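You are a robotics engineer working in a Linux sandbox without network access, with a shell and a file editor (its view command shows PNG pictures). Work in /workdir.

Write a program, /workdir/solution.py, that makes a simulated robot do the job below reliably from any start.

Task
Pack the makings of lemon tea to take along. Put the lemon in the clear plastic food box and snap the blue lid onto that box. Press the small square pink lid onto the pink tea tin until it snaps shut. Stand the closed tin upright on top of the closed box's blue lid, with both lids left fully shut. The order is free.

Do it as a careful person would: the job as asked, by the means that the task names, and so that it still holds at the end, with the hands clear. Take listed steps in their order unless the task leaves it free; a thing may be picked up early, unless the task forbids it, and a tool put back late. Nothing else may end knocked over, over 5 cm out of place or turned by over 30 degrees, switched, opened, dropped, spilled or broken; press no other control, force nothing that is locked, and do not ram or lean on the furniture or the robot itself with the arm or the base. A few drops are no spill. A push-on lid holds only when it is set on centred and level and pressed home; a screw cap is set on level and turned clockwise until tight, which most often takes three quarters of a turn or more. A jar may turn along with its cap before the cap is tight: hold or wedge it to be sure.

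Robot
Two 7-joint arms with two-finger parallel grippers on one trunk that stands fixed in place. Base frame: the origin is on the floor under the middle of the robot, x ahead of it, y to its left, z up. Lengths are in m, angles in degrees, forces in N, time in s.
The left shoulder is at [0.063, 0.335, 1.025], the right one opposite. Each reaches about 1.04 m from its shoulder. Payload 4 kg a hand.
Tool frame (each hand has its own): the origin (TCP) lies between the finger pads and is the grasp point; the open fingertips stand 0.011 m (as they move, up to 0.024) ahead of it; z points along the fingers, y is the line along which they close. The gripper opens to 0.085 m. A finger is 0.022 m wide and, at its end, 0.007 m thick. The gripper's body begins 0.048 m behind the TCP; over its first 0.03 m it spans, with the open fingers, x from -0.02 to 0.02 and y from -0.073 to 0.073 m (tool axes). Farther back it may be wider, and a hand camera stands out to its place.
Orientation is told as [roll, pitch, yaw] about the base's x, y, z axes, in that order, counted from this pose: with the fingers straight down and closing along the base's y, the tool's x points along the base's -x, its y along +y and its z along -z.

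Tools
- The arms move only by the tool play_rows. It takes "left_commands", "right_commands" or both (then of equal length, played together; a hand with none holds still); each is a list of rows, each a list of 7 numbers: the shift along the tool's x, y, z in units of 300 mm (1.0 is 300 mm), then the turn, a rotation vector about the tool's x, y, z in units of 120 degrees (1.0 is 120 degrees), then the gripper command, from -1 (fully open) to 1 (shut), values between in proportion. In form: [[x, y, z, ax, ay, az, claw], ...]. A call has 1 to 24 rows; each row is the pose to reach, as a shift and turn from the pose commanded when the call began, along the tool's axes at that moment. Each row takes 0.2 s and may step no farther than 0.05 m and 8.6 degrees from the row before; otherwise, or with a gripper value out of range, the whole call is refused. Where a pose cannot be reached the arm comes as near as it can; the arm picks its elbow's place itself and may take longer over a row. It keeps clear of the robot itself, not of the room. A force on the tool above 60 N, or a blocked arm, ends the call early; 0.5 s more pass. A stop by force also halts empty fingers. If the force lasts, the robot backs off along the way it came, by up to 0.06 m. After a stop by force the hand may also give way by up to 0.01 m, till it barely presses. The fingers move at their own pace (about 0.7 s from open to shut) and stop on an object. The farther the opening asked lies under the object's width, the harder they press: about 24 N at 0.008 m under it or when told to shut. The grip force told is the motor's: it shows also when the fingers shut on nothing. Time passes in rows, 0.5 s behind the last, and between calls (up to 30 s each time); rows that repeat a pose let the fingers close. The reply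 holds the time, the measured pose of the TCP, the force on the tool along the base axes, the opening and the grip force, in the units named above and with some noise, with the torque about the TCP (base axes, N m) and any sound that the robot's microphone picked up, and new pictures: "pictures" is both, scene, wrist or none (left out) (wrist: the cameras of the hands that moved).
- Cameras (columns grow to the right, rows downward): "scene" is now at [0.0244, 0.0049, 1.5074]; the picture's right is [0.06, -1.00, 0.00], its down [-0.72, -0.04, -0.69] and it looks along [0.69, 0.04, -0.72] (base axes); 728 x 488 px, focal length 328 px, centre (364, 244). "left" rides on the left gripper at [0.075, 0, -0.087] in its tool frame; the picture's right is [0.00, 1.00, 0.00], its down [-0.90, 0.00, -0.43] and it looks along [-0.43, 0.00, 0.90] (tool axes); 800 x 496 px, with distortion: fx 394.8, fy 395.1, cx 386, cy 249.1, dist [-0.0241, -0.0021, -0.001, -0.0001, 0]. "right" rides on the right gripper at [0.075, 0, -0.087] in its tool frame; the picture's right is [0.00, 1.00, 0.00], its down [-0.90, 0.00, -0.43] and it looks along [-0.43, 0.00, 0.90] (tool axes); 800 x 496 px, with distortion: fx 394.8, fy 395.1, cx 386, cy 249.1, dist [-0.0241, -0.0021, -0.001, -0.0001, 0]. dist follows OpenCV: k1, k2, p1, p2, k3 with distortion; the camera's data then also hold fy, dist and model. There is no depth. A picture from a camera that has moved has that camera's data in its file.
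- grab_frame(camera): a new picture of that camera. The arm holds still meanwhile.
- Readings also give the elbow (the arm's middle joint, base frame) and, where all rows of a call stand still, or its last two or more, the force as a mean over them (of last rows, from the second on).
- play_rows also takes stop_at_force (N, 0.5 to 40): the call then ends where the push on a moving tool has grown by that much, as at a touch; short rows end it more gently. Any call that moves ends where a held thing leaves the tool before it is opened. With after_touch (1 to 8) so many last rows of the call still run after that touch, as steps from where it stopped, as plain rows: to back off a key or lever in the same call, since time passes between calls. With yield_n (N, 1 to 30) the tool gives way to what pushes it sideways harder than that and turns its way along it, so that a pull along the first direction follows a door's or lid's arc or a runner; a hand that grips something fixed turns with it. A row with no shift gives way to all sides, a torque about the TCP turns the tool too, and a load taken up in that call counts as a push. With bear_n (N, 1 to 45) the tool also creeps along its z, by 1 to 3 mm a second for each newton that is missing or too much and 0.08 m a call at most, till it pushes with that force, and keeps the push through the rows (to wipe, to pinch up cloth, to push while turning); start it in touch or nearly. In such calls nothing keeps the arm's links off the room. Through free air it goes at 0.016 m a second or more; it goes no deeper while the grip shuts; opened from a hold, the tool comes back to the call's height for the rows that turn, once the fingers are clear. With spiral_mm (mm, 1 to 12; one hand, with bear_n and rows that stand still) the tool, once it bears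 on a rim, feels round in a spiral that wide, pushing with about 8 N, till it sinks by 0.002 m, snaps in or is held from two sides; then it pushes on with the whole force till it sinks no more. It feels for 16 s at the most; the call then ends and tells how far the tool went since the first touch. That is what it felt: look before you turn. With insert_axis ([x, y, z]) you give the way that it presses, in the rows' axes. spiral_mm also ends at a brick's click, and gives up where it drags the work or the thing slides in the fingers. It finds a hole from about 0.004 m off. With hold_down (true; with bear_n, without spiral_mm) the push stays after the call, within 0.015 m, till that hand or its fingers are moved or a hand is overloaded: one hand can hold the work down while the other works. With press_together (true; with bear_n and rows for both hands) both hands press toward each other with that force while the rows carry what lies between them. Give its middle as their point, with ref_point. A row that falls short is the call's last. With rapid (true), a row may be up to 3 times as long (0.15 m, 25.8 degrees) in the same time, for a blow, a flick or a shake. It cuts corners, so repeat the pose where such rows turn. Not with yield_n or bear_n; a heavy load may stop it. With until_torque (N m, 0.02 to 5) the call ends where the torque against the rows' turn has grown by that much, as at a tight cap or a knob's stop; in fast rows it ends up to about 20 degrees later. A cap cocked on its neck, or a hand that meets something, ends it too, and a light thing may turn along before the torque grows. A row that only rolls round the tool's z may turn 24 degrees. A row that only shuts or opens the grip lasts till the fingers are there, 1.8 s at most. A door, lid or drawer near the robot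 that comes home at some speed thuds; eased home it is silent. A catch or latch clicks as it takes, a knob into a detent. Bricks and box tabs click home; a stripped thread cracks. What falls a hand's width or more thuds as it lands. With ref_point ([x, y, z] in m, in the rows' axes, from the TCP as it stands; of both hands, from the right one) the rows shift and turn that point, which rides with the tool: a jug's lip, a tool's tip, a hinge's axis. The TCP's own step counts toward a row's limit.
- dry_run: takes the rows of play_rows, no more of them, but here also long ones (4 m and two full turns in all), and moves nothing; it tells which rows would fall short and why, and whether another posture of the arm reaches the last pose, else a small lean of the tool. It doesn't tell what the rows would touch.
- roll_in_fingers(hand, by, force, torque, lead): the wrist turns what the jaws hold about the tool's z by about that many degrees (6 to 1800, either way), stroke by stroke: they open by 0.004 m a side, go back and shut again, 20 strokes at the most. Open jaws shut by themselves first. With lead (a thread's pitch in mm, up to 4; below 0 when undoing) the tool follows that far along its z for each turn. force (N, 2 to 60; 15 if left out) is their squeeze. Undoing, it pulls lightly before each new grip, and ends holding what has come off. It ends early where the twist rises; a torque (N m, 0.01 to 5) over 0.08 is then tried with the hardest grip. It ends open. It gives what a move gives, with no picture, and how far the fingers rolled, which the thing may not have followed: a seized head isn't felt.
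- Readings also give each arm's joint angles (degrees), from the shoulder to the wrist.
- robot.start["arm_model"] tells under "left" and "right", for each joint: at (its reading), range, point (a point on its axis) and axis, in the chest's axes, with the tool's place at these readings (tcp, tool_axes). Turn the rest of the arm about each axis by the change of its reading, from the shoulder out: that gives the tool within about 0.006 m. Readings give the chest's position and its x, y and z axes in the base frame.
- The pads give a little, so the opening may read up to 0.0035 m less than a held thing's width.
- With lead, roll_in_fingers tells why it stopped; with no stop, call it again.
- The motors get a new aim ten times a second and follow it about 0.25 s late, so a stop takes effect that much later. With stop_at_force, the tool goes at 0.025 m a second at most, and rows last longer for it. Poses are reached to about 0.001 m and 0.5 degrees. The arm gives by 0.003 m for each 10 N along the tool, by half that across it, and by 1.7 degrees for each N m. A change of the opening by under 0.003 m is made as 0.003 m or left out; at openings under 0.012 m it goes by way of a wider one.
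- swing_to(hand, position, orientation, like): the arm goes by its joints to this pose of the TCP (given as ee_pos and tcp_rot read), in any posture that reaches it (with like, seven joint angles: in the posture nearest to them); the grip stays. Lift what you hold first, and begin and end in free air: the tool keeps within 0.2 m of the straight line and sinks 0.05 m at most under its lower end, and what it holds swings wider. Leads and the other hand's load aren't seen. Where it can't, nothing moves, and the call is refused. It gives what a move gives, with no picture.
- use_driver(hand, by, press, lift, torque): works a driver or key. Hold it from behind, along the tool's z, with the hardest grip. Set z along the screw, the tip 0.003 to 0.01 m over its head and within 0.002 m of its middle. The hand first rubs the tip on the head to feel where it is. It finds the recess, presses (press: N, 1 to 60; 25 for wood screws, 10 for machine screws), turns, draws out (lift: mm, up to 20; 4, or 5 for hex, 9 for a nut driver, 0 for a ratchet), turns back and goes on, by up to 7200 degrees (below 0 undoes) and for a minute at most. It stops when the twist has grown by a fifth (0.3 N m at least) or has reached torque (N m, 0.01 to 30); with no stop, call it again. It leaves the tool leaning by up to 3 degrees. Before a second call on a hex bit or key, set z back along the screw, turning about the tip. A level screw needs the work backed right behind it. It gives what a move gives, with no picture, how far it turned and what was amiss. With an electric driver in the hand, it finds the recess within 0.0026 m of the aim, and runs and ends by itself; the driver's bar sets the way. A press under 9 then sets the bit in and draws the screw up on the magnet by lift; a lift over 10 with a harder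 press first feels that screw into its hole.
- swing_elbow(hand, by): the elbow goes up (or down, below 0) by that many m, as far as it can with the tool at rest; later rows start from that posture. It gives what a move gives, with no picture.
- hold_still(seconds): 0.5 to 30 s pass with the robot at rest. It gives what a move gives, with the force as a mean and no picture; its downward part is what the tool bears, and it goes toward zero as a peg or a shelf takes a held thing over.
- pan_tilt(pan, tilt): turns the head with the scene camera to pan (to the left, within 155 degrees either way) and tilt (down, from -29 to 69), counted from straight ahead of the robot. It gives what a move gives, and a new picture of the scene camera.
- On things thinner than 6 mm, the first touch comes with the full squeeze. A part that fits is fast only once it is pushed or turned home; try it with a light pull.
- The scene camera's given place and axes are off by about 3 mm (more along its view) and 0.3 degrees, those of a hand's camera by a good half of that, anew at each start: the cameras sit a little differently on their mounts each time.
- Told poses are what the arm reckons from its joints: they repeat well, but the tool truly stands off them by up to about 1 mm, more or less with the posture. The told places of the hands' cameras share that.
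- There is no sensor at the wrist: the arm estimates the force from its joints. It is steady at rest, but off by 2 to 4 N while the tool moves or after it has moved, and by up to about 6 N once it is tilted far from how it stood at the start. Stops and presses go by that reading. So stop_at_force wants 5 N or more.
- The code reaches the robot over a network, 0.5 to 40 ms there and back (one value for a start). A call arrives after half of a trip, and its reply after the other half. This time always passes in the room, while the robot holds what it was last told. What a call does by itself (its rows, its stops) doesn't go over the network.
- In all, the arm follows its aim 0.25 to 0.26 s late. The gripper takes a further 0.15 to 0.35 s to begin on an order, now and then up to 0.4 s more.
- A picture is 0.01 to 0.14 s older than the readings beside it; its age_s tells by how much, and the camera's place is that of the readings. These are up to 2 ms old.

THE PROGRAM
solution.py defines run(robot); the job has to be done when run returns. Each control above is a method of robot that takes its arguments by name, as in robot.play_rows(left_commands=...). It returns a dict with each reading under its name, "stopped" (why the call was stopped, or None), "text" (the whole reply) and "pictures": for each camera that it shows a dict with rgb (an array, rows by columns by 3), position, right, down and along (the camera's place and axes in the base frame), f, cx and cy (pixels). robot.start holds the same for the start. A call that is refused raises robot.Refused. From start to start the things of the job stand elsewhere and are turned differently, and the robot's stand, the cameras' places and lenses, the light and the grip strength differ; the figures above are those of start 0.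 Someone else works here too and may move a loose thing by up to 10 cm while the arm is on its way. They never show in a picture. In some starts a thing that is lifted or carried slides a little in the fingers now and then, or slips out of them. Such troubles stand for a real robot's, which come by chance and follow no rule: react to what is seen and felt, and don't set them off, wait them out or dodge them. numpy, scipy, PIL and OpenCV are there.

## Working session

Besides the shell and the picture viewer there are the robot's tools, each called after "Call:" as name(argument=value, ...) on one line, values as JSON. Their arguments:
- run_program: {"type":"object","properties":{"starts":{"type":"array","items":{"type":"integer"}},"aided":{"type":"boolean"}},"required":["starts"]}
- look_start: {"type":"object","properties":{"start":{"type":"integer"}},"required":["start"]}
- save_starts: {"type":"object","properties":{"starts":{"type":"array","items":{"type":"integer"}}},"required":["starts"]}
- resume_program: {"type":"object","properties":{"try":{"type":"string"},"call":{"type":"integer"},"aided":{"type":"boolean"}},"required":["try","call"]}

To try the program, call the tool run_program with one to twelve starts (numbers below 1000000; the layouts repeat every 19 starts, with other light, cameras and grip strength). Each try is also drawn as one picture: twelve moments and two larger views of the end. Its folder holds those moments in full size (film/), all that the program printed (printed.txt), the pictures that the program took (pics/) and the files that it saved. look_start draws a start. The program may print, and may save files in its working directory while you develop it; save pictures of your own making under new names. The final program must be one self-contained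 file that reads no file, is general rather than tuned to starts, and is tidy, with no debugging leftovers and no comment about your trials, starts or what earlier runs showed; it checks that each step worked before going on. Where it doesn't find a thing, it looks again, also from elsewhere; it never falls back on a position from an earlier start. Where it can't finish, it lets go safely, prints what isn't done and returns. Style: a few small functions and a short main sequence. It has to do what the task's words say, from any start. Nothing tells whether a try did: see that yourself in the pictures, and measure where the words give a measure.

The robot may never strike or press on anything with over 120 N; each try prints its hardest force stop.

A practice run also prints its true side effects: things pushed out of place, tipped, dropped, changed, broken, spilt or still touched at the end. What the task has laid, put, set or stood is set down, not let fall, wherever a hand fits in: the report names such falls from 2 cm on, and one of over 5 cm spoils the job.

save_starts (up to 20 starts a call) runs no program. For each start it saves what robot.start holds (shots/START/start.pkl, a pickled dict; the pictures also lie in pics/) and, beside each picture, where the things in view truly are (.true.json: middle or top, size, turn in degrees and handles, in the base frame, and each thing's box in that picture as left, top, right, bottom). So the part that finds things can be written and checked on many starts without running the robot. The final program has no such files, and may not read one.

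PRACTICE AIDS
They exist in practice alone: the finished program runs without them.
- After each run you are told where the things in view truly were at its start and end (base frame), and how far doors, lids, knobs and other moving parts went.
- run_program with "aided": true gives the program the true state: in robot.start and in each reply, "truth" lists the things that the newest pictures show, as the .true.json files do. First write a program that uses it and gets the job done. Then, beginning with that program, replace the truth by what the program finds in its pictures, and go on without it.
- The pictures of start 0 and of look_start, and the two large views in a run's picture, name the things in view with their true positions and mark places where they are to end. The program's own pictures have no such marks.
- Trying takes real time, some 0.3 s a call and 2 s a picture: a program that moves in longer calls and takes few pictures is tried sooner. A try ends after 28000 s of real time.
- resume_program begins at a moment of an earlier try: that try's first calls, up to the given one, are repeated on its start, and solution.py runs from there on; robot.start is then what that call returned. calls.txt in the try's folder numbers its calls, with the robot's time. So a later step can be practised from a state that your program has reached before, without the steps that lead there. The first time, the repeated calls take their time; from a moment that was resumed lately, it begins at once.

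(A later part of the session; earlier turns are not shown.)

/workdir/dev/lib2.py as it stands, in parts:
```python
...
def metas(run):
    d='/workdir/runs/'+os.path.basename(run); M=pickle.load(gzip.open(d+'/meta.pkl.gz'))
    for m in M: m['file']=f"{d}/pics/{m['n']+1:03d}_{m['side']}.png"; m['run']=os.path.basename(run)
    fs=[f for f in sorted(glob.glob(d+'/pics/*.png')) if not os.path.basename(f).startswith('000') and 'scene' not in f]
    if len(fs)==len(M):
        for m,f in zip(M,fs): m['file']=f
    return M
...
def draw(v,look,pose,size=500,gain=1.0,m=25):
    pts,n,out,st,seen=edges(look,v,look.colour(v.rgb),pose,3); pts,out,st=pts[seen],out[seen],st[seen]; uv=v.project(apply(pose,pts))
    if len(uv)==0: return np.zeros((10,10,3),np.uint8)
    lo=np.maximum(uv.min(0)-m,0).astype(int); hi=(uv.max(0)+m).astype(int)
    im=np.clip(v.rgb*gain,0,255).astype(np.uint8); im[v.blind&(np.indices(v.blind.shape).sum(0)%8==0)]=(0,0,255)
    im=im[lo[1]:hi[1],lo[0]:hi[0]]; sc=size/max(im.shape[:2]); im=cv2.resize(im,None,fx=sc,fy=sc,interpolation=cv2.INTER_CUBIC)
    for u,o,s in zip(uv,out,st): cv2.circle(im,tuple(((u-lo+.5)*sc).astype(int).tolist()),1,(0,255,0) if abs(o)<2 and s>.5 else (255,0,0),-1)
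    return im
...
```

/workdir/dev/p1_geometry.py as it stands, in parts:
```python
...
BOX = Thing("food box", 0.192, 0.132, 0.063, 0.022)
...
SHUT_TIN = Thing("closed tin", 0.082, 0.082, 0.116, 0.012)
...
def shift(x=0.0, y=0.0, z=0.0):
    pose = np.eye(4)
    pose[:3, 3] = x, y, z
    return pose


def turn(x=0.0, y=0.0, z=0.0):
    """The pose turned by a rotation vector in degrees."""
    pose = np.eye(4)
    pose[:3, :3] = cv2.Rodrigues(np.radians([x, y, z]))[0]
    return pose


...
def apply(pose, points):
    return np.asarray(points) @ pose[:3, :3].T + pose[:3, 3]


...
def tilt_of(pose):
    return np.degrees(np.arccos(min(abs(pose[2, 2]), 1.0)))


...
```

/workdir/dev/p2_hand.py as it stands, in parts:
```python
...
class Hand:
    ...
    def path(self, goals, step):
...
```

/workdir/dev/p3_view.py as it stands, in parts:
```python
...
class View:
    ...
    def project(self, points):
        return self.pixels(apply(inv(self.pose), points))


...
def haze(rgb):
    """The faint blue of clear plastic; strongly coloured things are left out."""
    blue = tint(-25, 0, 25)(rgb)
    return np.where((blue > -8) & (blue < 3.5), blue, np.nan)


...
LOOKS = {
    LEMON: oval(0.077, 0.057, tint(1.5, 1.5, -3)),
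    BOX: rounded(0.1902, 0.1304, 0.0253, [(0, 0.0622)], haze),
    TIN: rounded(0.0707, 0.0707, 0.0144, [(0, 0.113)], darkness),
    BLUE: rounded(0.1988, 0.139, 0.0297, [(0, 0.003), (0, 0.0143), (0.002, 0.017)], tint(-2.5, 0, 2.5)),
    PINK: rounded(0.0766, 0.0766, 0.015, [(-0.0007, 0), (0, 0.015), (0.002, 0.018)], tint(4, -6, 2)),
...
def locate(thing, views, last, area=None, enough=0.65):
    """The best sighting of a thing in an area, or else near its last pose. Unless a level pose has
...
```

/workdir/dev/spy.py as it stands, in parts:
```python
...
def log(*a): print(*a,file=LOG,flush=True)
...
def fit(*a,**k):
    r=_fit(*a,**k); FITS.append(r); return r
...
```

Call:
run_program(starts=[309,310,311,312,313,314,315,316,317,318,328,347])

```text
start 309: the program ran to its end; ended at 230 s after 115 calls; force stops 0; side effects: none; picture: runs/029_start309/film.png
truly, at the start (base frame, m): lemon middle [0.835, 0.46, 0.788], turned 133.0 degrees; food box top [0.658, -0.077, 0.764], turned -90.0 degrees; food box middle [0.658, -0.077, 0.791], turned -90.0 degrees; tea tin middle [0.806, 0.146, 0.816], turned -147.0 degrees; lid middle [0.72, -0.3, 0.768], turned -90.0 degrees
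truly, at the end (base frame, m): food box middle [0.661, -0.075, 0.791], turned -90.0 degrees; tea tin middle [0.661, -0.072, 0.882], turned -120.0 degrees; lid middle [0.661, -0.075, 0.821], turned -90.0 degrees
Done: the tin is shut
Done: the lemon is in the box
Done: the box is shut
Done: the tin stands on the box

start 310: the program ran to its end; ended at 226 s after 113 calls; force stops 0; side effects: none; picture: runs/029_start310/film.png
truly, at the start (base frame, m): lemon middle [0.633, 0.398, 0.788], turned 162.0 degrees; food box top [0.708, -0.012, 0.764], turned 74.0 degrees; food box middle [0.708, -0.012, 0.791], turned 74.0 degrees; tea tin middle [0.712, 0.192, 0.816], turned -132.0 degrees; lid middle [0.67, -0.3, 0.768], turned -90.0 degrees; lid middle [0.65, 0.3, 0.769], turned -90.0 degrees
truly, at the end (base frame, m): food box middle [0.712, -0.011, 0.791], turned 74.0 degrees; tea tin middle [0.714, -0.012, 0.882], turned -122.0 degrees; lid middle [0.712, -0.011, 0.821], turned -107.0 degrees
Done: the tin is shut
Done: the lemon is in the box
Done: the box is shut
Done: the tin stands on the box

start 311: the program ran to its end; ended at 232 s after 108 calls; force stops 0; side effects: lemon on the floor; picture: runs/029_start311/film.png
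truly, at the start (base frame, m): lemon middle [0.812, 0.35, 0.788], turned -105.0 degrees; food box top [0.677, -0.073, 0.764], turned -71.0 degrees; food box middle [0.677, -0.073, 0.791], turned -71.0 degrees; tea tin middle [0.825, 0.074, 0.816], turned -7.0 degrees; lid middle [0.72, -0.3, 0.768], turned -90.0 degrees
truly, at the end (base frame, m): lemon middle [0.245, 0.233, 0.025], turned -85.0 degrees; food box top [0.677, -0.073, 0.764], turned -71.0 degrees; food box middle [0.677, -0.073, 0.791], turned -71.0 degrees; tea tin middle [0.826, 0.073, 0.816], turned -7.0 degrees; lid middle [0.72, -0.3, 0.768], turned -90.0 degrees
Setback: the lemon is not where it was
Setback: the lemon is out of reach
Setback: the lemon is out of reach
Setback: the lemon is out of reach
Setback: the lemon is out of reach
Setback: the lemon is out of reach
Setback: the lemon is out of reach
Done: the tin is shut
Not done: the lemon is in the box
Not done: the box is shut
Not done: the tin stands on the box

start 312: the program ran to its end; ended at 224 s after 113 calls; force stops 0; side effects: none; picture: runs/029_start312/film.png
truly, at the start (base frame, m): lemon middle [0.799, 0.369, 0.788], turned -110.0 degrees; food box top [0.746, -0.05, 0.764], turned 86.0 degrees; food box middle [0.746, -0.05, 0.791], turned 86.0 degrees; tea tin middle [0.748, 0.17, 0.816], turned 87.0 degrees; lid middle [0.72, -0.3, 0.768], turned -90.0 degrees
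truly, at the end (base frame, m): food box middle [0.747, -0.048, 0.791], turned 85.0 degrees; tea tin middle [0.748, -0.047, 0.882], turned 55.0 degrees; lid middle [0.747, -0.048, 0.821], turned -95.0 degrees
Done: the tin is shut
Done: the lemon is in the box
Done: the box is shut
Done: the tin stands on the box

start 313: the program ran to its end; ended at 231 s after 113 calls; force stops 0; side effects: none; picture: runs/029_start313/film.png
truly, at the start (base frame, m): lemon middle [0.81, 0.144, 0.788], turned 170.0 degrees; food box top [0.726, -0.062, 0.764], turned 162.0 degrees; food box middle [0.726, -0.062, 0.791], turned 162.0 degrees; tea tin middle [0.669, 0.145, 0.816], turned -72.0 degrees; lid middle [0.72, -0.35, 0.768], turned -90.0 degrees; lid middle [0.7, 0.25, 0.769], turned -90.0 degrees
truly, at the end (base frame, m): food box middle [0.728, -0.06, 0.791], turned 162.0 degrees; tea tin middle [0.727, -0.06, 0.882], turned -123.0 degrees; lid middle [0.728, -0.06, 0.821], turned -18.0 degrees
Done: the tin is shut
Done: the lemon is in the box
Done: the box is shut
Done: the tin stands on the box

start 314: the program ran to its end; ended at 226 s after 114 calls; force stops 0; side effects: none; picture: runs/029_start314/film.png
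truly, at the start (base frame, m): lemon middle [0.79, 0.406, 0.788], turned -164.0 degrees; food box middle [0.821, -0.04, 0.791], turned -86.0 degrees; tea tin middle [0.784, 0.131, 0.816], turned 13.0 degrees; lid middle [0.77, -0.3, 0.768], turned -90.0 degrees
truly, at the end (base frame, m): food box middle [0.822, -0.038, 0.791], turned -86.0 degrees; tea tin middle [0.821, -0.037, 0.882], turned -25.0 degrees; lid middle [0.822, -0.038, 0.821], turned -87.0 degrees
Done: the tin is shut
Done: the lemon is in the box
Done: the box is shut
Done: the tin stands on the box

start 315: the program ran to its end; ended at 291 s after 141 calls; force stops 0; side effects: none; picture: runs/029_start315/film.png
truly, at the start (base frame, m): lemon middle [0.804, 0.531, 0.788], turned -65.0 degrees; food box top [0.677, 0.043, 0.764], turned -94.0 degrees; food box middle [0.677, 0.043, 0.791], turned -94.0 degrees; tea tin middle [0.715, 0.222, 0.816], turned 96.0 degrees; lid middle [0.72, -0.25, 0.768], turned -90.0 degrees
truly, at the end (base frame, m): food box middle [0.679, 0.046, 0.791], turned -93.0 degrees; tea tin middle [0.678, 0.047, 0.882], turned 72.0 degrees; lid middle [0.679, 0.046, 0.821], turned -93.0 degrees
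Setback: the blue lid slipped out of the fingers
Setback: the fingers missed the blue lid
Done: the tin is shut
Done: the lemon is in the box
Done: the box is shut
Done: the tin stands on the box

start 316: the program ran to its end; ended at 222 s after 115 calls; force stops 0; side effects: none; picture: runs/029_start316/film.png
truly, at the start (base frame, m): lemon middle [0.808, 0.132, 0.788], turned -157.0 degrees; food box top [0.728, -0.115, 0.764], turned -69.0 degrees; food box middle [0.728, -0.115, 0.791], turned -69.0 degrees; tea tin middle [0.616, 0.067, 0.816], turned -48.0 degrees; lid middle [0.72, -0.35, 0.768], turned -90.0 degrees; lid middle [0.7, 0.25, 0.769], turned -90.0 degrees
truly, at the end (base frame, m): food box middle [0.729, -0.115, 0.791], turned -68.0 degrees; tea tin middle [0.73, -0.115, 0.882], turned -68.0 degrees; lid middle [0.729, -0.115, 0.821], turned -68.0 degrees
Done: the tin is shut
Done: the lemon is in the box
Done: the box is shut
Done: the tin stands on the box

start 317: the program ran to its end; ended at 233 s after 112 calls; force stops 0; side effects: none; picture: runs/029_start317/film.png
truly, at the start (base frame, m): lemon middle [0.759, 0.445, 0.788], turned -88.0 degrees; food box top [0.675, -0.117, 0.764], turned 19.0 degrees; food box middle [0.675, -0.117, 0.791], turned 19.0 degrees; tea tin middle [0.707, 0.068, 0.816], turned -72.0 degrees; lid middle [0.72, -0.35, 0.768], turned -90.0 degrees
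truly, at the end (base frame, m): food box middle [0.676, -0.116, 0.791], turned 19.0 degrees; tea tin middle [0.676, -0.116, 0.882], turned -71.0 degrees; lid middle [0.676, -0.116, 0.821], turned 19.0 degrees
Done: the tin is shut
Done: the lemon is in the box
Done: the box is shut
Done: the tin stands on the box

start 318: the program ran to its end; ended at 235 s after 113 calls; force stops 0; side effects: none; picture: runs/029_start318/film.png
truly, at the start (base frame, m): lemon middle [0.786, 0.355, 0.788], turned -82.0 degrees; food box top [0.686, -0.02, 0.764], turned 39.0 degrees; food box middle [0.686, -0.02, 0.791], turned 39.0 degrees; tea tin middle [0.649, 0.194, 0.816], turned -101.0 degrees; lid middle [0.67, -0.3, 0.768], turned -90.0 degrees
truly, at the end (base frame, m): food box middle [0.689, -0.019, 0.791], turned 39.0 degrees; tea tin middle [0.689, -0.018, 0.882], turned -126.0 degrees; lid middle [0.689, -0.019, 0.821], turned -141.0 degrees
Done: the tin is shut
Done: the lemon is in the box
Done: the box is shut
Done: the tin stands on the box

start 328: the program ran to its end; ended at 237 s after 112 calls; force stops 0; side effects: none; picture: runs/029_start328/film.png
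truly, at the start (base frame, m): lemon middle [0.835, 0.46, 0.788], turned 133.0 degrees; food box top [0.658, -0.077, 0.764], turned -90.0 degrees; food box middle [0.658, -0.077, 0.791], turned -90.0 degrees; tea tin middle [0.806, 0.146, 0.816], turned -147.0 degrees; lid middle [0.72, -0.3, 0.768], turned -90.0 degrees
truly, at the end (base frame, m): food box middle [0.659, -0.075, 0.791], turned -90.0 degrees; tea tin middle [0.659, -0.072, 0.882], turned -120.0 degrees; lid middle [0.659, -0.075, 0.821], turned -90.0 degrees
Done: the tin is shut
Done: the lemon is in the box
Done: the box is shut
Done: the tin stands on the box

start 347: the program ran to its end; ended at 304 s after 151 calls; force stops 0; side effects: none; picture: runs/029_start347/film.png
truly, at the start (base frame, m): lemon middle [0.835, 0.46, 0.788], turned 133.0 degrees; food box top [0.658, -0.077, 0.764], turned -90.0 degrees; food box middle [0.658, -0.077, 0.791], turned -90.0 degrees; tea tin middle [0.806, 0.146, 0.816], turned -147.0 degrees; lid middle [0.72, -0.3, 0.768], turned -90.0 degrees
truly, at the end (base frame, m): food box middle [0.66, -0.076, 0.791], turned -90.0 degrees; tea tin middle [0.661, -0.074, 0.882], turned -120.0 degrees; lid middle [0.66, -0.076, 0.821], turned -90.0 degrees
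Setback: the blue lid slipped out of the fingers
Setback: the blue lid slipped out of the fingers
Setback: the closed tin is not home
Done: the tin is shut
Done: the lemon is in the box
Done: the box is shut
Done: the tin stands on the box
```

```bash
cd /workdir && grep -vE "^   e|TRUE|grab_frame" runs/029_start311/log.txt | grep -B22 -A10 -m1 SETBACK | cut -c1-330; ls runs/029_start311/pics | grep png | tr '\n' ' '
```

```text
CHOOSE_GRIP lemon left [0.8113, 0.3479, 0.7943] yaw 78.9 tilt 14.4 (0.05s)
  43 t95.1 r n17 [0.5003, -0.5511, 1.0497] [-0.3, 20.1, 179.7] F [-3.4, -0.5, 0.0] op 0.0853 J [-25, 14, 11, 94, -17, 57, 42]
  44 t98.9 l n11 [0.7574, 0.3477, 0.9308] [0.2, 11.9, -178.8] F [-0.3, 0.4, -0.1] op 0.0853 J [-1, 50, 3, 50, -2, 67, 2]
LOCATE lemon [0.812, 0.3475, 0.76] yaw 73.4 tilt 0.0 0.95/1.00 (0.06s)
IS_SEATED lemon False [0.3523, -0.2637, -0.004] yaw -35.7 tilt 0.0 (0.00s)
CHOOSE_GRIP lemon left [0.8105, 0.3471, 0.7943] yaw 75.1 tilt 14.4 (0.05s)
  46 t103.4 l n13 [0.8113, 0.3467, 0.8486] [12.3, 7.9, -105.0] F [-0.1, 1.2, 0.9] op 0.0853 J [6, 62, 17, 42, -12, 63, -69]
LOCATE lemon [0.8112, 0.3497, 0.764] yaw 74.8 tilt 0.0 0.75/1.00 (0.11s)
TRACK lemon True 0.81/1.00 [0.8112, 0.3469, 0.76] yaw 73.7 tilt 0.0 d [-0.8 -0.6  0. ]
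  48 t107.0 l n12 [0.8097, 0.3463, 0.7934] [12.1, 7.8, -104.7] F [0.8, 1.4, 1.8] op 0.0853 J [6, 65, 17, 46, -13, 57, -69]
  49 t108.9 l n1 [0.8098, 0.3464, 0.7944] [12.2, 7.8, -104.7] F [-0.8, 1.8, 1.6] op 0.0548 J [6, 65, 17, 46, -13, 57, -69]
LOOKOUT [0.03 0.06 0.  ] [0.75] (0.05s)
  50 t112.9 l n16 [0.7073, -0.0112, 0.8821] [12.0, 7.9, 170.7] F [-0.1, 1.1, -2.9] op 0.0548 J [22, 60, -5, 40, -6, 69, -13]
LOCATE food box [0.5686, -0.1702, 0.76] yaw 90.1 tilt 0.0 0.41/0.47 (0.20s)
TRACK food box True 0.25/0.60 [0.5686, -0.1702, 0.76] yaw 90.1 tilt 0.0 d [-109.7  -98.5    0. ]
  52 t115.7 l n8 [0.5671, -0.168, 0.8828] [12.0, 7.9, 151.6] F [-0.4, 1.9, -2.0] op 0.0548 J [37, 57, -9, 48, -3, 66, -11]
  53 t117.3 l n5 [0.5683, -0.1675, 0.8203] [12.0, 7.9, 151.7] F [-0.7, 1.2, -0.6] op 0.0548 J [37, 60, -9, 52, -3, 58, -10]
  54 t120.3 l n14 [0.5678, -0.1687, 0.7942] [12.0, 7.9, 151.7] F [-0.3, 2.2, 0.1] op 0.0548 stopped in row 12 (left hand): FORCE's line, as far along as the tool got J [37, 62, -9, 53, -3, 55, -10]
  55 t121.4 l n1 [0.5679, -0.1687, 0.7942] [12.0, 7.9, 151.7] F [0.1, 1.7, -0.1] op 0.0707 heard: thud J [37, 62, -9, 53, -3, 55, -10]
  56 t122.5 l n3 [0.5683, -0.1683, 0.8243] [12.0, 8.0, 151.7] F [-0.6, 1.1, -2.0] op 0.0707 J [37, 60, -9, 52, -3, 59, -10]
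  57 t124.4 l n7 [0.5295, -0.1308, 0.9298] [0.3, 12.0, 135.1] F [1.2, 1.0, -0.9] op 0.0853 J [41, 45, -7, 63, 6, 61, -3]
LOCATE lemon [0.5229, -0.0807, 0.76] yaw 151.0 tilt 0.0 0.09/1.00 (0.12s)
SETBACK the lemon is not where it was
  59 t129.4 l n18 [0.6007, 0.3207, 1.1499] [0.3, 30.0, -180.0] F [0.7, 0.1, -0.2] op 0.0853 J [6, 10, 6, 84, -2, 56, 0]
  61 t133.9 r n17 [0.6013, -0.0803, 1.1517] [-0.3, 29.9, 179.8] F [-1.8, -0.5, -2.1] op 0.0853 J [28, 21, -7, 70, 21, 66, -39]
LOCATE closed tin [0.828, 0.074, 0.76] yaw 83.6 tilt 0.0 1.00/1.00 (0.35s)
LOCATE food box [0.6781, -0.0719, 0.76] yaw 109.2 tilt 0.0 0.90/1.00 (1.93s)
LOCATE blue lid [0.721, -0.2996, 0.76] yaw 90.0 tilt 0.0 0.94/1.00 (1.12s)
LOCATE lemon [0.9533, 0.019, 0.76] yaw 80.3 tilt 0.0 0.36/0.76 (0.95s)
  63 t141.0 l n8 [0.7205, 0.1501, 1.1494] [0.1, 39.9, -179.8] F [0.7, 1.1, 1.9] op 0.0853 J [25, 26, 7, 68, 13, 50, -25]
  65 t143.7 r n8 [0.7208, -0.2509, 1.1509] [-0.2, 40.0, 179.9] F [-2.1, 0.2, -0.7] op 0.0853 J [5, 22, -6, 73, 12, 46, -16]
LOCATE lemon [0.9407, 0.0139, 0.764] yaw 98.7 tilt 0.0 0.52/1.00 (0.97s)
SETBACK the lemon is out of reach
000_left.png 000_right.png 000_scene.png 006_left.png 008_right.png 012_left.png 015_left.png 017_left.png 022_left.png 026_left.png 030_left.png 035_left.png 051_left.png 054_right.png 058_left.png 061_left.png 066_left.png 075_left.png 078_left.png 080_right.png 083_left.png 085_right.png 087_left.png 090_right.png 092_left.png 095_right.png 097_left.png 099_right.png 102_left.png 104_right.png 106_left.png 108_right.png 111_left.png 113_right.png 116_left.png 118_right.png 121_left.png 123_right.png 125_left.png 127_right.png 130_right.png 132_left.png 
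```

View /workdir/runs/029_start311/film.png

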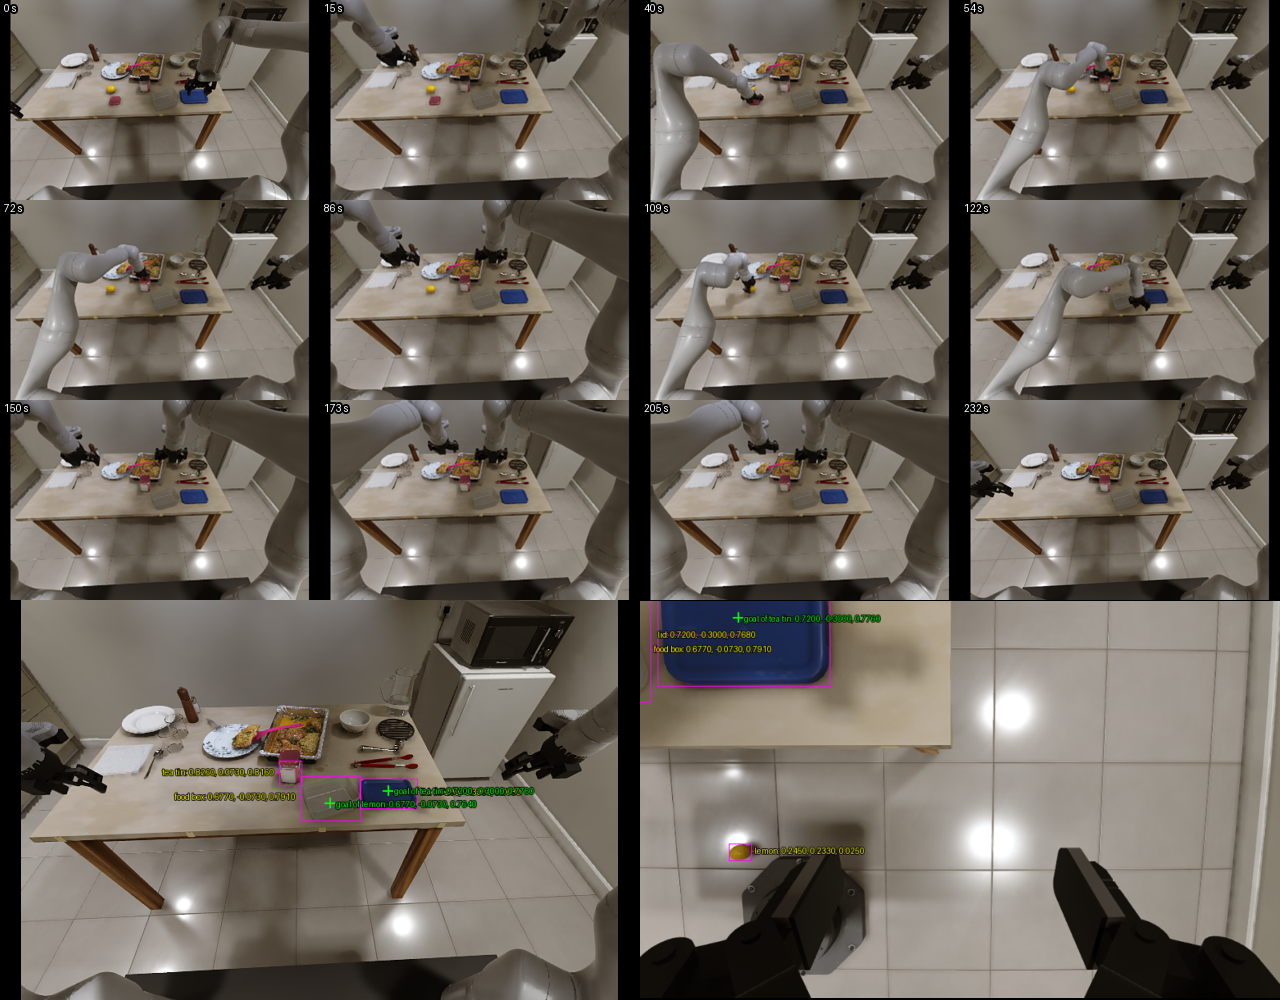

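```bash
cd /workdir && PYTHONPATH=. python - <<'E'
from dev.lib2 import *
M=metas('029_start311')
m=[m for m in M if m['load']=='lemon'][0]
v=V(m); p=m['poses']['food box']
im=np.clip(v.rgb,0,255).astype(np.uint8).copy()
h=haze(v.rgb); hz=np.clip((np.nan_to_num(h,nan=-8)+5)/6*255,0,255).astype(np.uint8); hz=np.dstack([hz]*3).copy()
for pose,col in((p,(0,255,0)),(shift(.5686,-.1702,.76)@turn(z=90),(255,0,0))):
    for u in v.project(apply(pose,LOOKS[BOX].rings[0][::2])): cv2.circle(hz,tuple(u.astype(int).tolist()),1,col,-1)
cv2.imwrite('pics/box311.png',np.vstack([im,hz])[...,::-1])
E
grep -vE "^   e|TRUE|grab_frame" runs/029_start347/log.txt | grep -B22 -A10 "SETBACK the closed tin" | cut -c1-260
```

```text
  127 t261.9 l n12 [0.765, 0.1608, 0.9605] [0.0, 18.1, 166.1] F [1.3, 0.8, 0.8] op 0.0852 J [13, 49, -2, 49, 1, 64, 0]
LOCATE closed tin [0.8065, 0.1459, 0.76] yaw 33.1 tilt 0.0 0.98/1.00 (0.05s)
IS_SEATED closed tin False [0.2201, -0.1467, -0.066] yaw -56.8 tilt 0.0 (0.00s)
CHOOSE_GRIP closed tin left [0.807, 0.1452, 0.8661] yaw -56.9 tilt 30.0 (0.01s)
  129 t264.9 l n9 [0.8075, 0.1461, 0.9068] [-0.3, 30.0, 123.1] F [2.6, 0.3, -0.4] op 0.0852 J [-3, 60, -23, 44, -4, 58, 52]
TRACK closed tin True 0.96/1.00 [0.8068, 0.1463, 0.76] yaw 32.9 tilt 0.0 d [0.3 0.3 0. ]
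  131 t268.0 l n10 [0.808, 0.1456, 0.8668] [-0.3, 30.0, 122.6] F [2.5, -0.4, 0.5] op 0.0852 J [-3, 63, -23, 47, -4, 54, 54]
  132 t269.6 l n1 [0.8078, 0.1457, 0.867] [-0.2, 30.0, 122.6] F [2.1, -0.3, 1.5] op 0.0816 J [-3, 63, -23, 47, -4, 54, 54]
LOOKOUT [0.   0.15 0.  ] [0.70833333] (0.09s)
  133 t272.1 l n9 [0.6614, 0.076, 0.9626] [0.2, 30.3, 150.1] F [3.2, -0.3, -3.8] op 0.0816 J [16, 32, -7, 87, -2, 31, 10]
HELD closed tin 0.53/0.53 [-0.5 -0.1 -0. ] [0.3 0.  0.1] [0.6603, 0.0759, 0.8556] yaw 60.1 tilt 0.2
TRACK closed box True 0.73/0.73 [0.6597, -0.074, 0.76] yaw 90.3 tilt 0.0 d [ 0.3 -0.1  0. ]
  135 t274.5 l n6 [0.6612, -0.074, 0.9629] [0.1, 30.3, 149.9] F [3.6, -0.4, -3.6] op 0.0816 J [35, 41, 1, 70, 3, 39, -6]
  136 t275.2 l n1 [0.6608, -0.0745, 0.955] [0.1, 30.3, 150.0] F [4.6, 0.6, -1.2] op 0.0816 J [35, 41, 1, 71, 3, 38, -6]
  137 t278.0 l n14 [0.6612, -0.0741, 0.933] [-0.1, 30.1, 149.9] F [2.3, 0.8, -1.5] op 0.0816 stopped in row 11 (left hand): FORCE's line, as far along as the tool got J [35, 43, 1, 72, 3, 35, -7]
  138 t278.9 l n1 [0.6614, -0.0741, 0.9334] [-0.1, 30.1, 149.9] F [0.7, 0.8, 0.6] op 0.0852 J [35, 43, 1, 72, 3, 35, -7]
  139 t280.0 l n3 [0.661, -0.074, 0.9625] [-0.1, 30.1, 149.9] F [2.2, 0.6, 0.4] op 0.0852 J [35, 41, 1, 70, 3, 39, -7]
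  140 t281.8 l n6 [0.6144, -0.0423, 1.0313] [0.1, 12.1, 145.7] F [0.9, -0.9, 2.8] op 0.0852 J [33, 43, -2, 46, 1, 78, 0]
LOCATE closed tin [0.6578, -0.073, 0.8287] yaw 60.3 tilt 1.2 0.94/1.00 (0.23s)
  142 t284.1 l n5 [0.5779, -0.0207, 1.0218] [0.2, 29.9, 145.7] F [1.6, 1.9, 0.4] op 0.0852 J [32, 25, -3, 86, 2, 38, -1]
LOCATE closed tin [0.6498, -0.0698, 0.8296] yaw 59.8 tilt 5.9 0.96/1.00 (0.47s)
IS_SEATED closed tin False [0.0042, 0.0098, 0.0036] yaw -30.3 tilt 5.9 (0.00s)
SETBACK the closed tin is not home
  144 t288.2 l n13 [0.5996, 0.3207, 1.1498] [0.0, 30.2, 179.8] F [0.9, 0.0, -0.7] op 0.0852 J [9, 10, 10, 85, -2, 56, 1]
  146 t292.7 r n17 [0.6013, -0.0798, 1.1502] [0.1, 29.8, 179.9] F [-0.3, -1.8, 0.8] op 0.0852 J [33, 20, 0, 70, 17, 65, -37]
LOCATE closed tin [0.6596, -0.0733, 0.826] yaw 60.9 tilt 0.0 0.89/1.00 (0.66s)
LOCATE closed box [0.6593, -0.0741, 0.76] yaw 89.9 tilt 0.0 0.96/1.00 (1.11s)
CHOOSE_GRIP closed tin right [0.6602, -0.0723, 0.9296] yaw 60.9 tilt 8.0 (0.04s)
  148 t297.8 l n11 [0.4996, 0.5497, 1.0498] [0.2, 19.9, -179.8] F [1.4, -0.9, 0.6] op 0.0852 J [-19, 14, 19, 94, -19, 58, 44]
  149 t299.9 r n8 [0.6098, -0.0959, 1.0325] [0.1, 12.1, -156.4] F [-0.4, -0.4, 2.0] op 0.0852 J [19, 32, -7, 66, 5, 70, -2]
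LOCATE closed tin [0.6599, -0.0723, 0.826] yaw 60.2 tilt 0.0 0.82/1.00 (0.22s)
IS_SEATED closed tin True [0.0018, -0.0006, 0.0] yaw -29.8 tilt 0.0 (0.00s)
  151 t304.0 r n14 [0.5, -0.5507, 1.0497] [0.1, 20.1, 179.9] F [-0.9, -0.1, 1.1] op 0.0852 J [-29, 14, 5, 94, -15, 57, 41]Traceback (most recent call last):
  File "<stdin>", line 1, in <module>
  File "/workdir/dev/lib2.py", line 2, in <module>
    import numpy as np, cv2
ModuleNotFoundError: No module named 'cv2'
```

View /workdir/pics/box311.png

```text
The path /workdir/pics/box311.png does not exist. Please provide a valid path.
```

```bash
cd /workdir && echo "PP=$PYTHONPATH"; python - <<'E'
import sys; sys.path.insert(0,'.')
from dev.lib2 import *
M=metas('029_start311')
m=[m for m in M if m['load']=='lemon'][0]
v=V(m); p=m['poses']['food box']
im=np.clip(v.rgb,0,255).astype(np.uint8).copy()
h=haze(v.rgb); hz=np.clip((np.nan_to_num(h,nan=-8)+5)/6*255,0,255).astype(np.uint8); hz=np.dstack([hz]*3).copy()
for pose,col in ((p,(0,255,0)),(shift(.5686,-.1702,.76)@turn(z=90),(255,0,0))):
    for u in v.project(apply(pose,LOOKS[BOX].rings[0][::2])): cv2.circle(hz,tuple(u.astype(int).tolist()),1,col,-1)
cv2.imwrite('pics/box311.png',np.vstack([im,hz])[...,::-1])
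E
```

```text
(no output)
```

View /workdir/pics/box311.png

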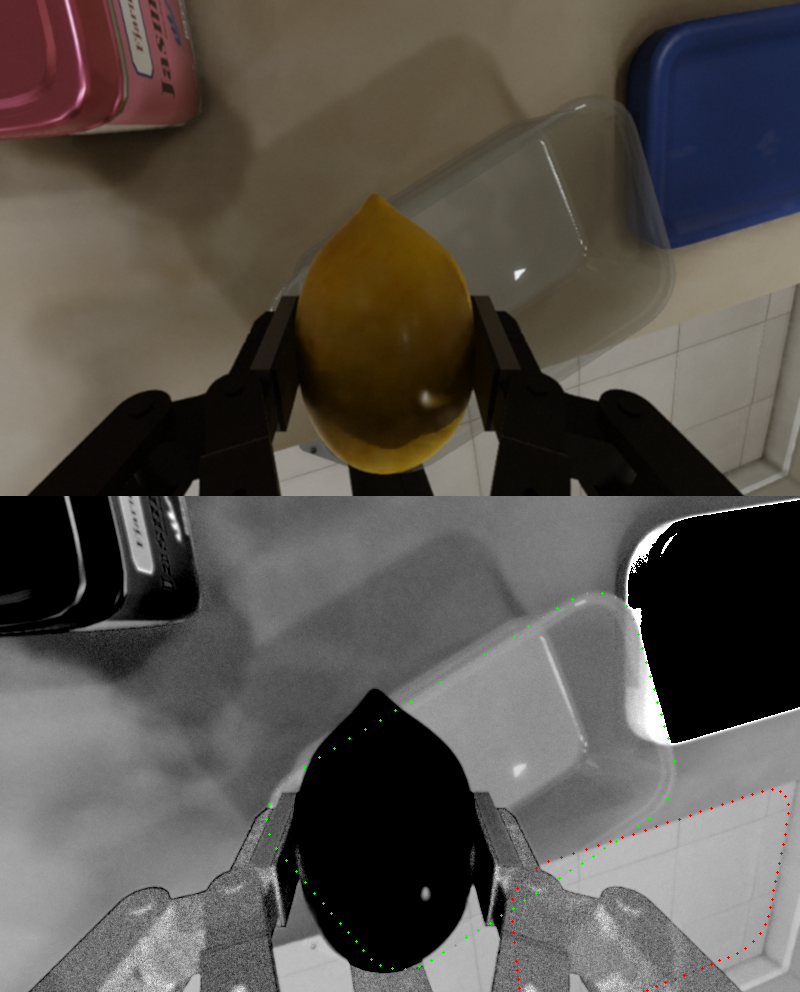

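```bash
cd /workdir && python - <<'E'
import re,glob,numpy as np,collections
T=collections.defaultdict(list); L=collections.defaultdict(list)
for f in sorted(glob.glob('runs/0[12]*/log.txt')):
    if int(f[5:8])<14 or f[5:8]=='021': continue
    carry=False
    for l in open(f):
        if l.startswith('LOOKOUT'): carry=True
        m=re.match(r'TRACK (.*) (True|False) ([\d.]+)/([\d.]+)',l)
        if m: T[m[1],carry].append((float(m[3]),float(m[4]),m[2],f[5:17])); carry=False
        m=re.match(r'LOCATE ([a-z ]+) \[.* ([\d.]+)/([\d.]+) \(([\d.]+)s',l)
        if m and float(m[4])>0.55: L[m[1]].append(float(m[2]))
for k,v in T.items():
    print(k,len(v),'seen',np.percentile([x[1] for x in v],[0,5,50]),sorted(v,key=lambda x:x[0]/max(x[1],.01))[:5])
for k,v in L.items(): print(k,len(v),sorted(v)[:22],np.median(v))
E
python - <<'E'
from dev.lib2 import *
M=metas('029_start347')
a,b=[m for m in M if m['n'] in (141,143)]
ims=[]
for m in (a,b):
    v=V(m); s=fit(LOOKS[SHUT_TIN],[v],shift(.661,-.074,.826)@turn(z=60)); print(s.pose[:3,3]*1000,s.support); ims.append(draw(v,LOOKS[SHUT_TIN],s.pose,400,m=50))
s=fit(LOOKS[SHUT_TIN],[V(a),V(b)],shift(.661,-.074,.826)@turn(z=60)); print(s.pose[:3,3]*1000,s.support)
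s=locate(SHUT_TIN,[V(a),V(b)],s.pose,enough=.9); print(s.pose[:3,3]*1000,s.support,tilt_of(s.pose)); ims.append(draw(V(b),LOOKS[SHUT_TIN],s.pose,400,m=50))
cv2.imwrite('pics/tin347.png',np.hstack([cv2.resize(i,(400,400)) for i in ims])[...,::-1])
E
```

```text
('pink lid', False) 55 seen [1. 1. 1.] [(0.56, 1.0, 'True', '014_start57/'), (0.85, 1.0, 'True', '014_start57/'), (0.93, 1.0, 'True', '014_start36/'), (0.95, 1.0, 'True', '020_start112'), (0.95, 1.0, 'True', '029_start312')]
('tea tin', True) 54 seen [0.64 0.69 0.84] [(0.8, 1.0, 'True', '014_start62/'), (0.81, 1.0, 'True', '029_start328'), (0.81, 1.0, 'True', '029_start347'), (0.74, 0.86, 'True', '014_start57/'), (0.74, 0.81, 'True', '029_start311')]
('lemon', False) 53 seen [1. 1. 1.] [(0.72, 1.0, 'True', '014_start60/'), (0.75, 1.0, 'True', '029_start317'), (0.76, 1.0, 'True', '014_start52/'), (0.76, 1.0, 'True', '029_start318'), (0.78, 1.0, 'True', '028_start209')]
('food box', False) 26 seen [0.58   0.5825 0.65  ] [(0.56, 0.66, 'True', '014_start36/'), (0.57, 0.66, 'True', '020_start118'), (0.58, 0.67, 'True', '014_start61/'), (0.6, 0.68, 'True', '014_start56/'), (0.6, 0.67, 'True', '020_start113')]
('blue lid', False) 51 seen [0.53 0.54 0.59] [(0.56, 0.62, 'True', '029_start313'), (0.59, 0.63, 'True', '020_start113'), (0.57, 0.59, 'True', '014_start52/'), (0.64, 0.66, 'True', '014_start57/'), (0.54, 0.55, 'True', '029_start316')]
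('food box', True) 77 seen [0.16  0.276 0.58 ] [(0.25, 0.6, 'True', '029_start311'), (0.39, 0.61, 'True', '029_start328'), (0.24, 0.34, 'True', '029_start318'), (0.5, 0.68, 'True', '029_start315'), (0.45, 0.61, 'True', '028_start209')]
('closed tin', False) 49 seen [1. 1. 1.] [(0.82, 1.0, 'True', '028_start305'), (0.84, 1.0, 'True', '014_start36/'), (0.85, 1.0, 'True', '020_start115'), (0.86, 1.0, 'True', '029_start318'), (0.93, 1.0, 'True', '014_start52/')]
('closed box', False) 26 seen [0.1  0.11 0.36] [(0.31, 0.32, 'True', '014_start61/'), (0.38, 0.38, 'True', '014_start36/'), (0.46, 0.46, 'True', '014_start52/'), (0.36, 0.36, 'True', '014_start53/'), (0.32, 0.32, 'True', '014_start54/')]
('blue lid', True) 3 seen [0.57  0.572 0.59 ] [(0.64, 0.64, 'True', '014_start57/'), (0.59, 0.59, 'True', '029_start347'), (0.57, 0.57, 'True', '029_start347')]
('lemon', True) 6 seen [1. 1. 1.] [(0.71, 1.0, 'True', '025_start208'), (0.91, 1.0, 'True', '025_start208'), (0.91, 1.0, 'True', '025_start208'), (0.92, 1.0, 'True', '025_start208'), (0.92, 1.0, 'True', '025_start208')]
('closed box', True) 23 seen [0.61  0.671 0.73 ] [(0.71, 0.72, 'True', '028_start208'), (0.73, 0.74, 'True', '028_start300'), (0.74, 0.75, 'True', '028_start308'), (0.7, 0.7, 'True', '028_start209'), (0.67, 0.67, 'True', '028_start301')]
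tea tin 56 [0.48, 0.5, 0.53, 0.67, 0.74, 0.79, 0.81, 0.82, 0.83, 0.83, 0.83, 0.89, 0.9, 0.9, 0.92, 0.92, 0.93, 0.93, 0.93, 0.94, 0.94, 0.94] 0.96
food box 178 [0.4, 0.41, 0.41, 0.43, 0.44, 0.75, 0.76, 0.77, 0.77, 0.78, 0.78, 0.78, 0.79, 0.79, 0.79, 0.79, 0.79, 0.79, 0.79, 0.79, 0.79, 0.79] 0.89
blue lid 191 [0.8, 0.8, 0.83, 0.85, 0.85, 0.85, 0.85, 0.86, 0.86, 0.86, 0.87, 0.9, 0.9, 0.9, 0.9, 0.9, 0.91, 0.91, 0.91, 0.93, 0.93, 0.93] 0.95
lemon 130 [0.34, 0.34, 0.34, 0.34, 0.35, 0.36, 0.36, 0.36, 0.36, 0.37, 0.37, 0.51, 0.52, 0.52, 0.52, 0.52, 0.55, 0.66, 0.66, 0.75, 0.76, 0.76] 0.89
closed box 50 [0.8, 0.8, 0.8, 0.8, 0.82, 0.83, 0.87, 0.87, 0.88, 0.88, 0.9, 0.9, 0.92, 0.93, 0.94, 0.94, 0.95, 0.95, 0.95, 0.96, 0.96, 0.96] 0.97
pink lid 27 [0.68, 0.72, 0.75, 0.76, 0.78, 0.79, 0.79, 0.79, 0.79, 0.8, 0.81, 0.82, 0.83, 0.83, 0.84, 0.85, 0.86, 0.86, 0.87, 0.87, 0.88, 0.88] 0.83
closed tin 65 [0.72, 0.73, 0.74, 0.75, 0.75, 0.75, 0.75, 0.75, 0.75, 0.75, 0.76, 0.76, 0.76, 0.77, 0.77, 0.77, 0.78, 0.79, 0.79, 0.79, 0.79, 0.79] 0.84
[660.48 -72.68 826.  ] 0.7625
[660.12 -73.84 826.  ] 0.8429109377786517
[660.11 -73.85 826.  ] 0.8360015172464156
[649.78 -69.85 829.64] 0.9580531088286003 5.863835823733628
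```

View /workdir/pics/tin347.png

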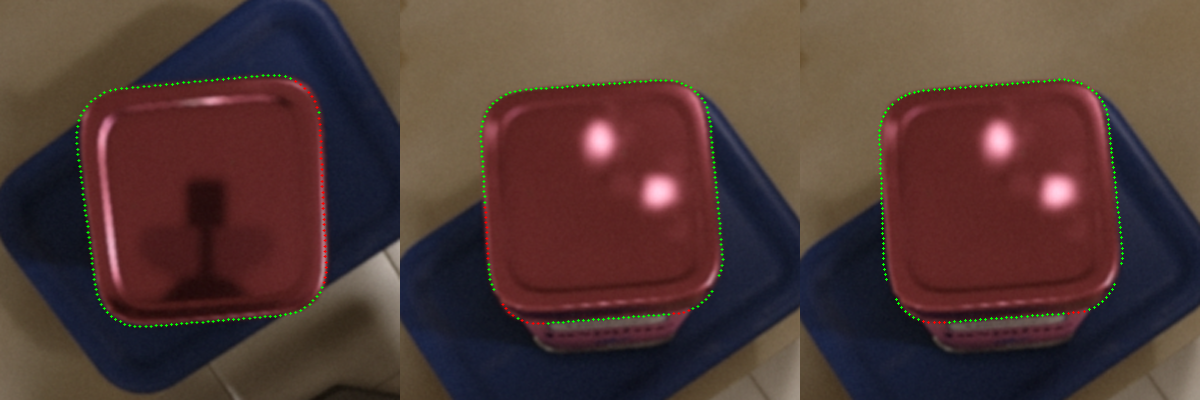

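```bash
cd /workdir && grep -HE "LOCATE (tea tin|lemon|food box) .* 0\.[3-6][0-9]/" runs/0{14,2[02589]}_*/log.txt | grep -v start311 | sed 's/runs.//; s/.log.txt//; s/tilt 0.0//' | cut -c1-130; grep -h "IS_SEATED pink" runs/02[089]*/log.txt | grep -v "tilt 0.0" | awk '{print $4,$5,$6,$7,$11}' | sort -k5 -n | tail -5;  grep -h "IS_SEATED closed tin" runs/02[089]*/log.txt | grep -v "tilt 0.0" | cut -c1-100
```

```text
014_start36:LOCATE tea tin [0.6532, 0.1107, 0.76] yaw 85.6  0.61/1.00 (0.07s)
014_start36:LOCATE food box [0.6571, -0.0232, 0.76] yaw 2.0  0.50/0.66 (0.21s)
014_start36:LOCATE food box [0.5433, -0.1602, 0.76] yaw 90.0  0.33/0.55 (0.25s)
014_start52:LOCATE tea tin [0.6513, 0.1965, 0.76] yaw 75.9  0.67/1.00 (0.67s)
014_start55:LOCATE food box [0.5453, -0.1578, 0.76] yaw 90.1  0.35/0.54 (0.26s)
014_start56:LOCATE food box [0.6578, 0.0206, 0.76] yaw 4.3  0.52/0.66 (0.25s)
014_start57:LOCATE tea tin [0.6703, 0.2365, 0.76] yaw 58.7  0.50/1.00 (0.70s)
014_start57:LOCATE tea tin [0.67, 0.2371, 0.76] yaw 57.9  0.53/1.00 (0.71s)
014_start57:LOCATE food box [0.5553, 0.1628, 0.76] yaw 90.8  0.40/0.74 (1.90s)
014_start57:LOCATE lemon [0.9324, -0.3786, 0.76] yaw 34.4  0.34/1.00 (1.04s)
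014_start57:LOCATE food box [0.555, -0.2394, 0.76] yaw 90.8  0.41/0.74 (1.98s)
014_start57:LOCATE lemon [0.9319, -0.3774, 0.76] yaw 38.2  0.37/1.00 (1.11s)
014_start60:LOCATE tea tin [0.7218, 0.1892, 0.76] yaw 80.0  0.61/1.00 (0.06s)
014_start60:LOCATE lemon [0.8281, 0.5106, 0.76] yaw 93.0  0.69/1.00 (0.14s)
020_start113:LOCATE food box [0.6577, 0.0204, 0.76] yaw 4.4  0.54/0.66 (0.23s)
020_start114:LOCATE lemon [0.7788, 0.5301, 0.76] yaw 38.0  0.66/1.00 (0.15s)
020_start115:LOCATE food box [0.6596, 0.0141, 0.76] yaw 30.2  0.49/0.77 (0.25s)
020_start143:LOCATE lemon [0.788, 0.4059, 0.764] yaw 15.8  0.66/1.00 (1.25s)
020_start143:LOCATE lemon [0.7879, 0.4055, 0.764] yaw 16.6  0.66/1.00 (1.24s)
020_start154:LOCATE tea tin [0.8574, 0.1206, 0.76] yaw 49.0  0.48/1.00 (0.94s)
025_start209:LOCATE food box [0.74, 0.0371, 0.76] yaw 136.4  0.47/0.58 (0.21s)
025_start209:LOCATE food box [0.7397, 0.0372, 0.76] yaw 136.4  0.48/0.62 (0.20s)
028_start209:LOCATE lemon [0.7793, 0.5319, 0.76] yaw 37.6  0.66/1.00 (0.12s)
028_start209:LOCATE food box [0.7399, 0.0376, 0.76] yaw 136.2  0.44/0.61 (0.21s)
028_start209:LOCATE food box [0.7404, 0.0347, 0.76] yaw 136.5  0.56/0.75 (0.21s)
028_start302:LOCATE food box [0.6578, -0.0228, 0.76] yaw 1.8  0.46/0.66 (0.21s)
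028_start303:LOCATE food box [0.6571, 0.0208, 0.76] yaw 4.4  0.48/0.66 (0.22s)
028_start304:LOCATE lemon [0.7792, 0.5301, 0.76] yaw 37.8  0.68/1.00 (0.12s)
028_start305:LOCATE food box [0.6601, 0.0161, 0.76] yaw 30.3  0.53/0.76 (0.23s)
028_start308:LOCATE food box [0.7298, -0.0847, 0.76] yaw 17.5  0.60/0.76 (0.22s)
028_start309:LOCATE food box [0.66, -0.076, 0.76] yaw 90.1  0.53/1.00 (0.21s)
028_start309:LOCATE food box [0.66, -0.076, 0.76] yaw 90.1  0.53/1.00 (0.50s)
028_start309:LOCATE food box [0.66, -0.0762, 0.76] yaw 90.1  0.52/1.00 (0.48s)
028_start309:LOCATE food box [0.6598, -0.076, 0.76] yaw 90.1  0.53/1.00 (0.22s)
028_start309:LOCATE food box [0.6598, -0.076, 0.76] yaw 90.1  0.52/1.00 (0.46s)
028_start309:LOCATE food box [0.6596, -0.0765, 0.76] yaw 90.2  0.63/1.00 (0.49s)
029_start309:LOCATE food box [0.6602, -0.0764, 0.76] yaw 90.1  0.55/1.00 (0.19s)
029_start312:LOCATE food box [0.7463, -0.0507, 0.76] yaw 85.3  0.48/0.56 (0.21s)
029_start315:LOCATE food box [0.5712, -0.0859, 0.76] yaw 90.0  0.53/0.71 (0.22s)
029_start315:LOCATE food box [0.843, -0.5101, 0.76] yaw -0.1  0.43/0.74 (1.72s)
029_start315:LOCATE lemon [0.8787, -0.3702, 0.764] yaw 35.4  0.36/1.00 (0.91s)
029_start315:LOCATE food box [0.8452, -0.5096, 0.76] yaw -0.3  0.41/0.70 (1.72s)
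029_start315:LOCATE lemon [0.8783, -0.3697, 0.764] yaw 37.1  0.37/1.00 (0.94s)
029_start318:LOCATE lemon [0.7861, 0.3487, 0.76] yaw 100.5  0.69/1.00 (0.12s)
029_start328:LOCATE food box [0.6581, -0.0758, 0.76] yaw 89.8  0.40/0.61 (0.20s)
True [-0.0012, -0.0008, 0.0005] 0.6
True [0.0014, -0.0012, -0.0004] 0.6
True [0.0014, -0.0013, 0.0005] 0.6
True [0.0015, -0.0017, 0.0009] 0.6
True [0.001, -0.0017, 0.0006] 1.0
IS_SEATED closed tin True [0.0004, -0.002, 0.0024] yaw -45.1 tilt 0.8 (0.00s)
IS_SEATED closed tin True [0.0014, -0.0012, 0.0026] yaw -14.9 tilt 0.9 (0.00s)
IS_SEATED closed tin False [0.0042, 0.0098, 0.0036] yaw -30.3 tilt 5.9 (0.00s)
```

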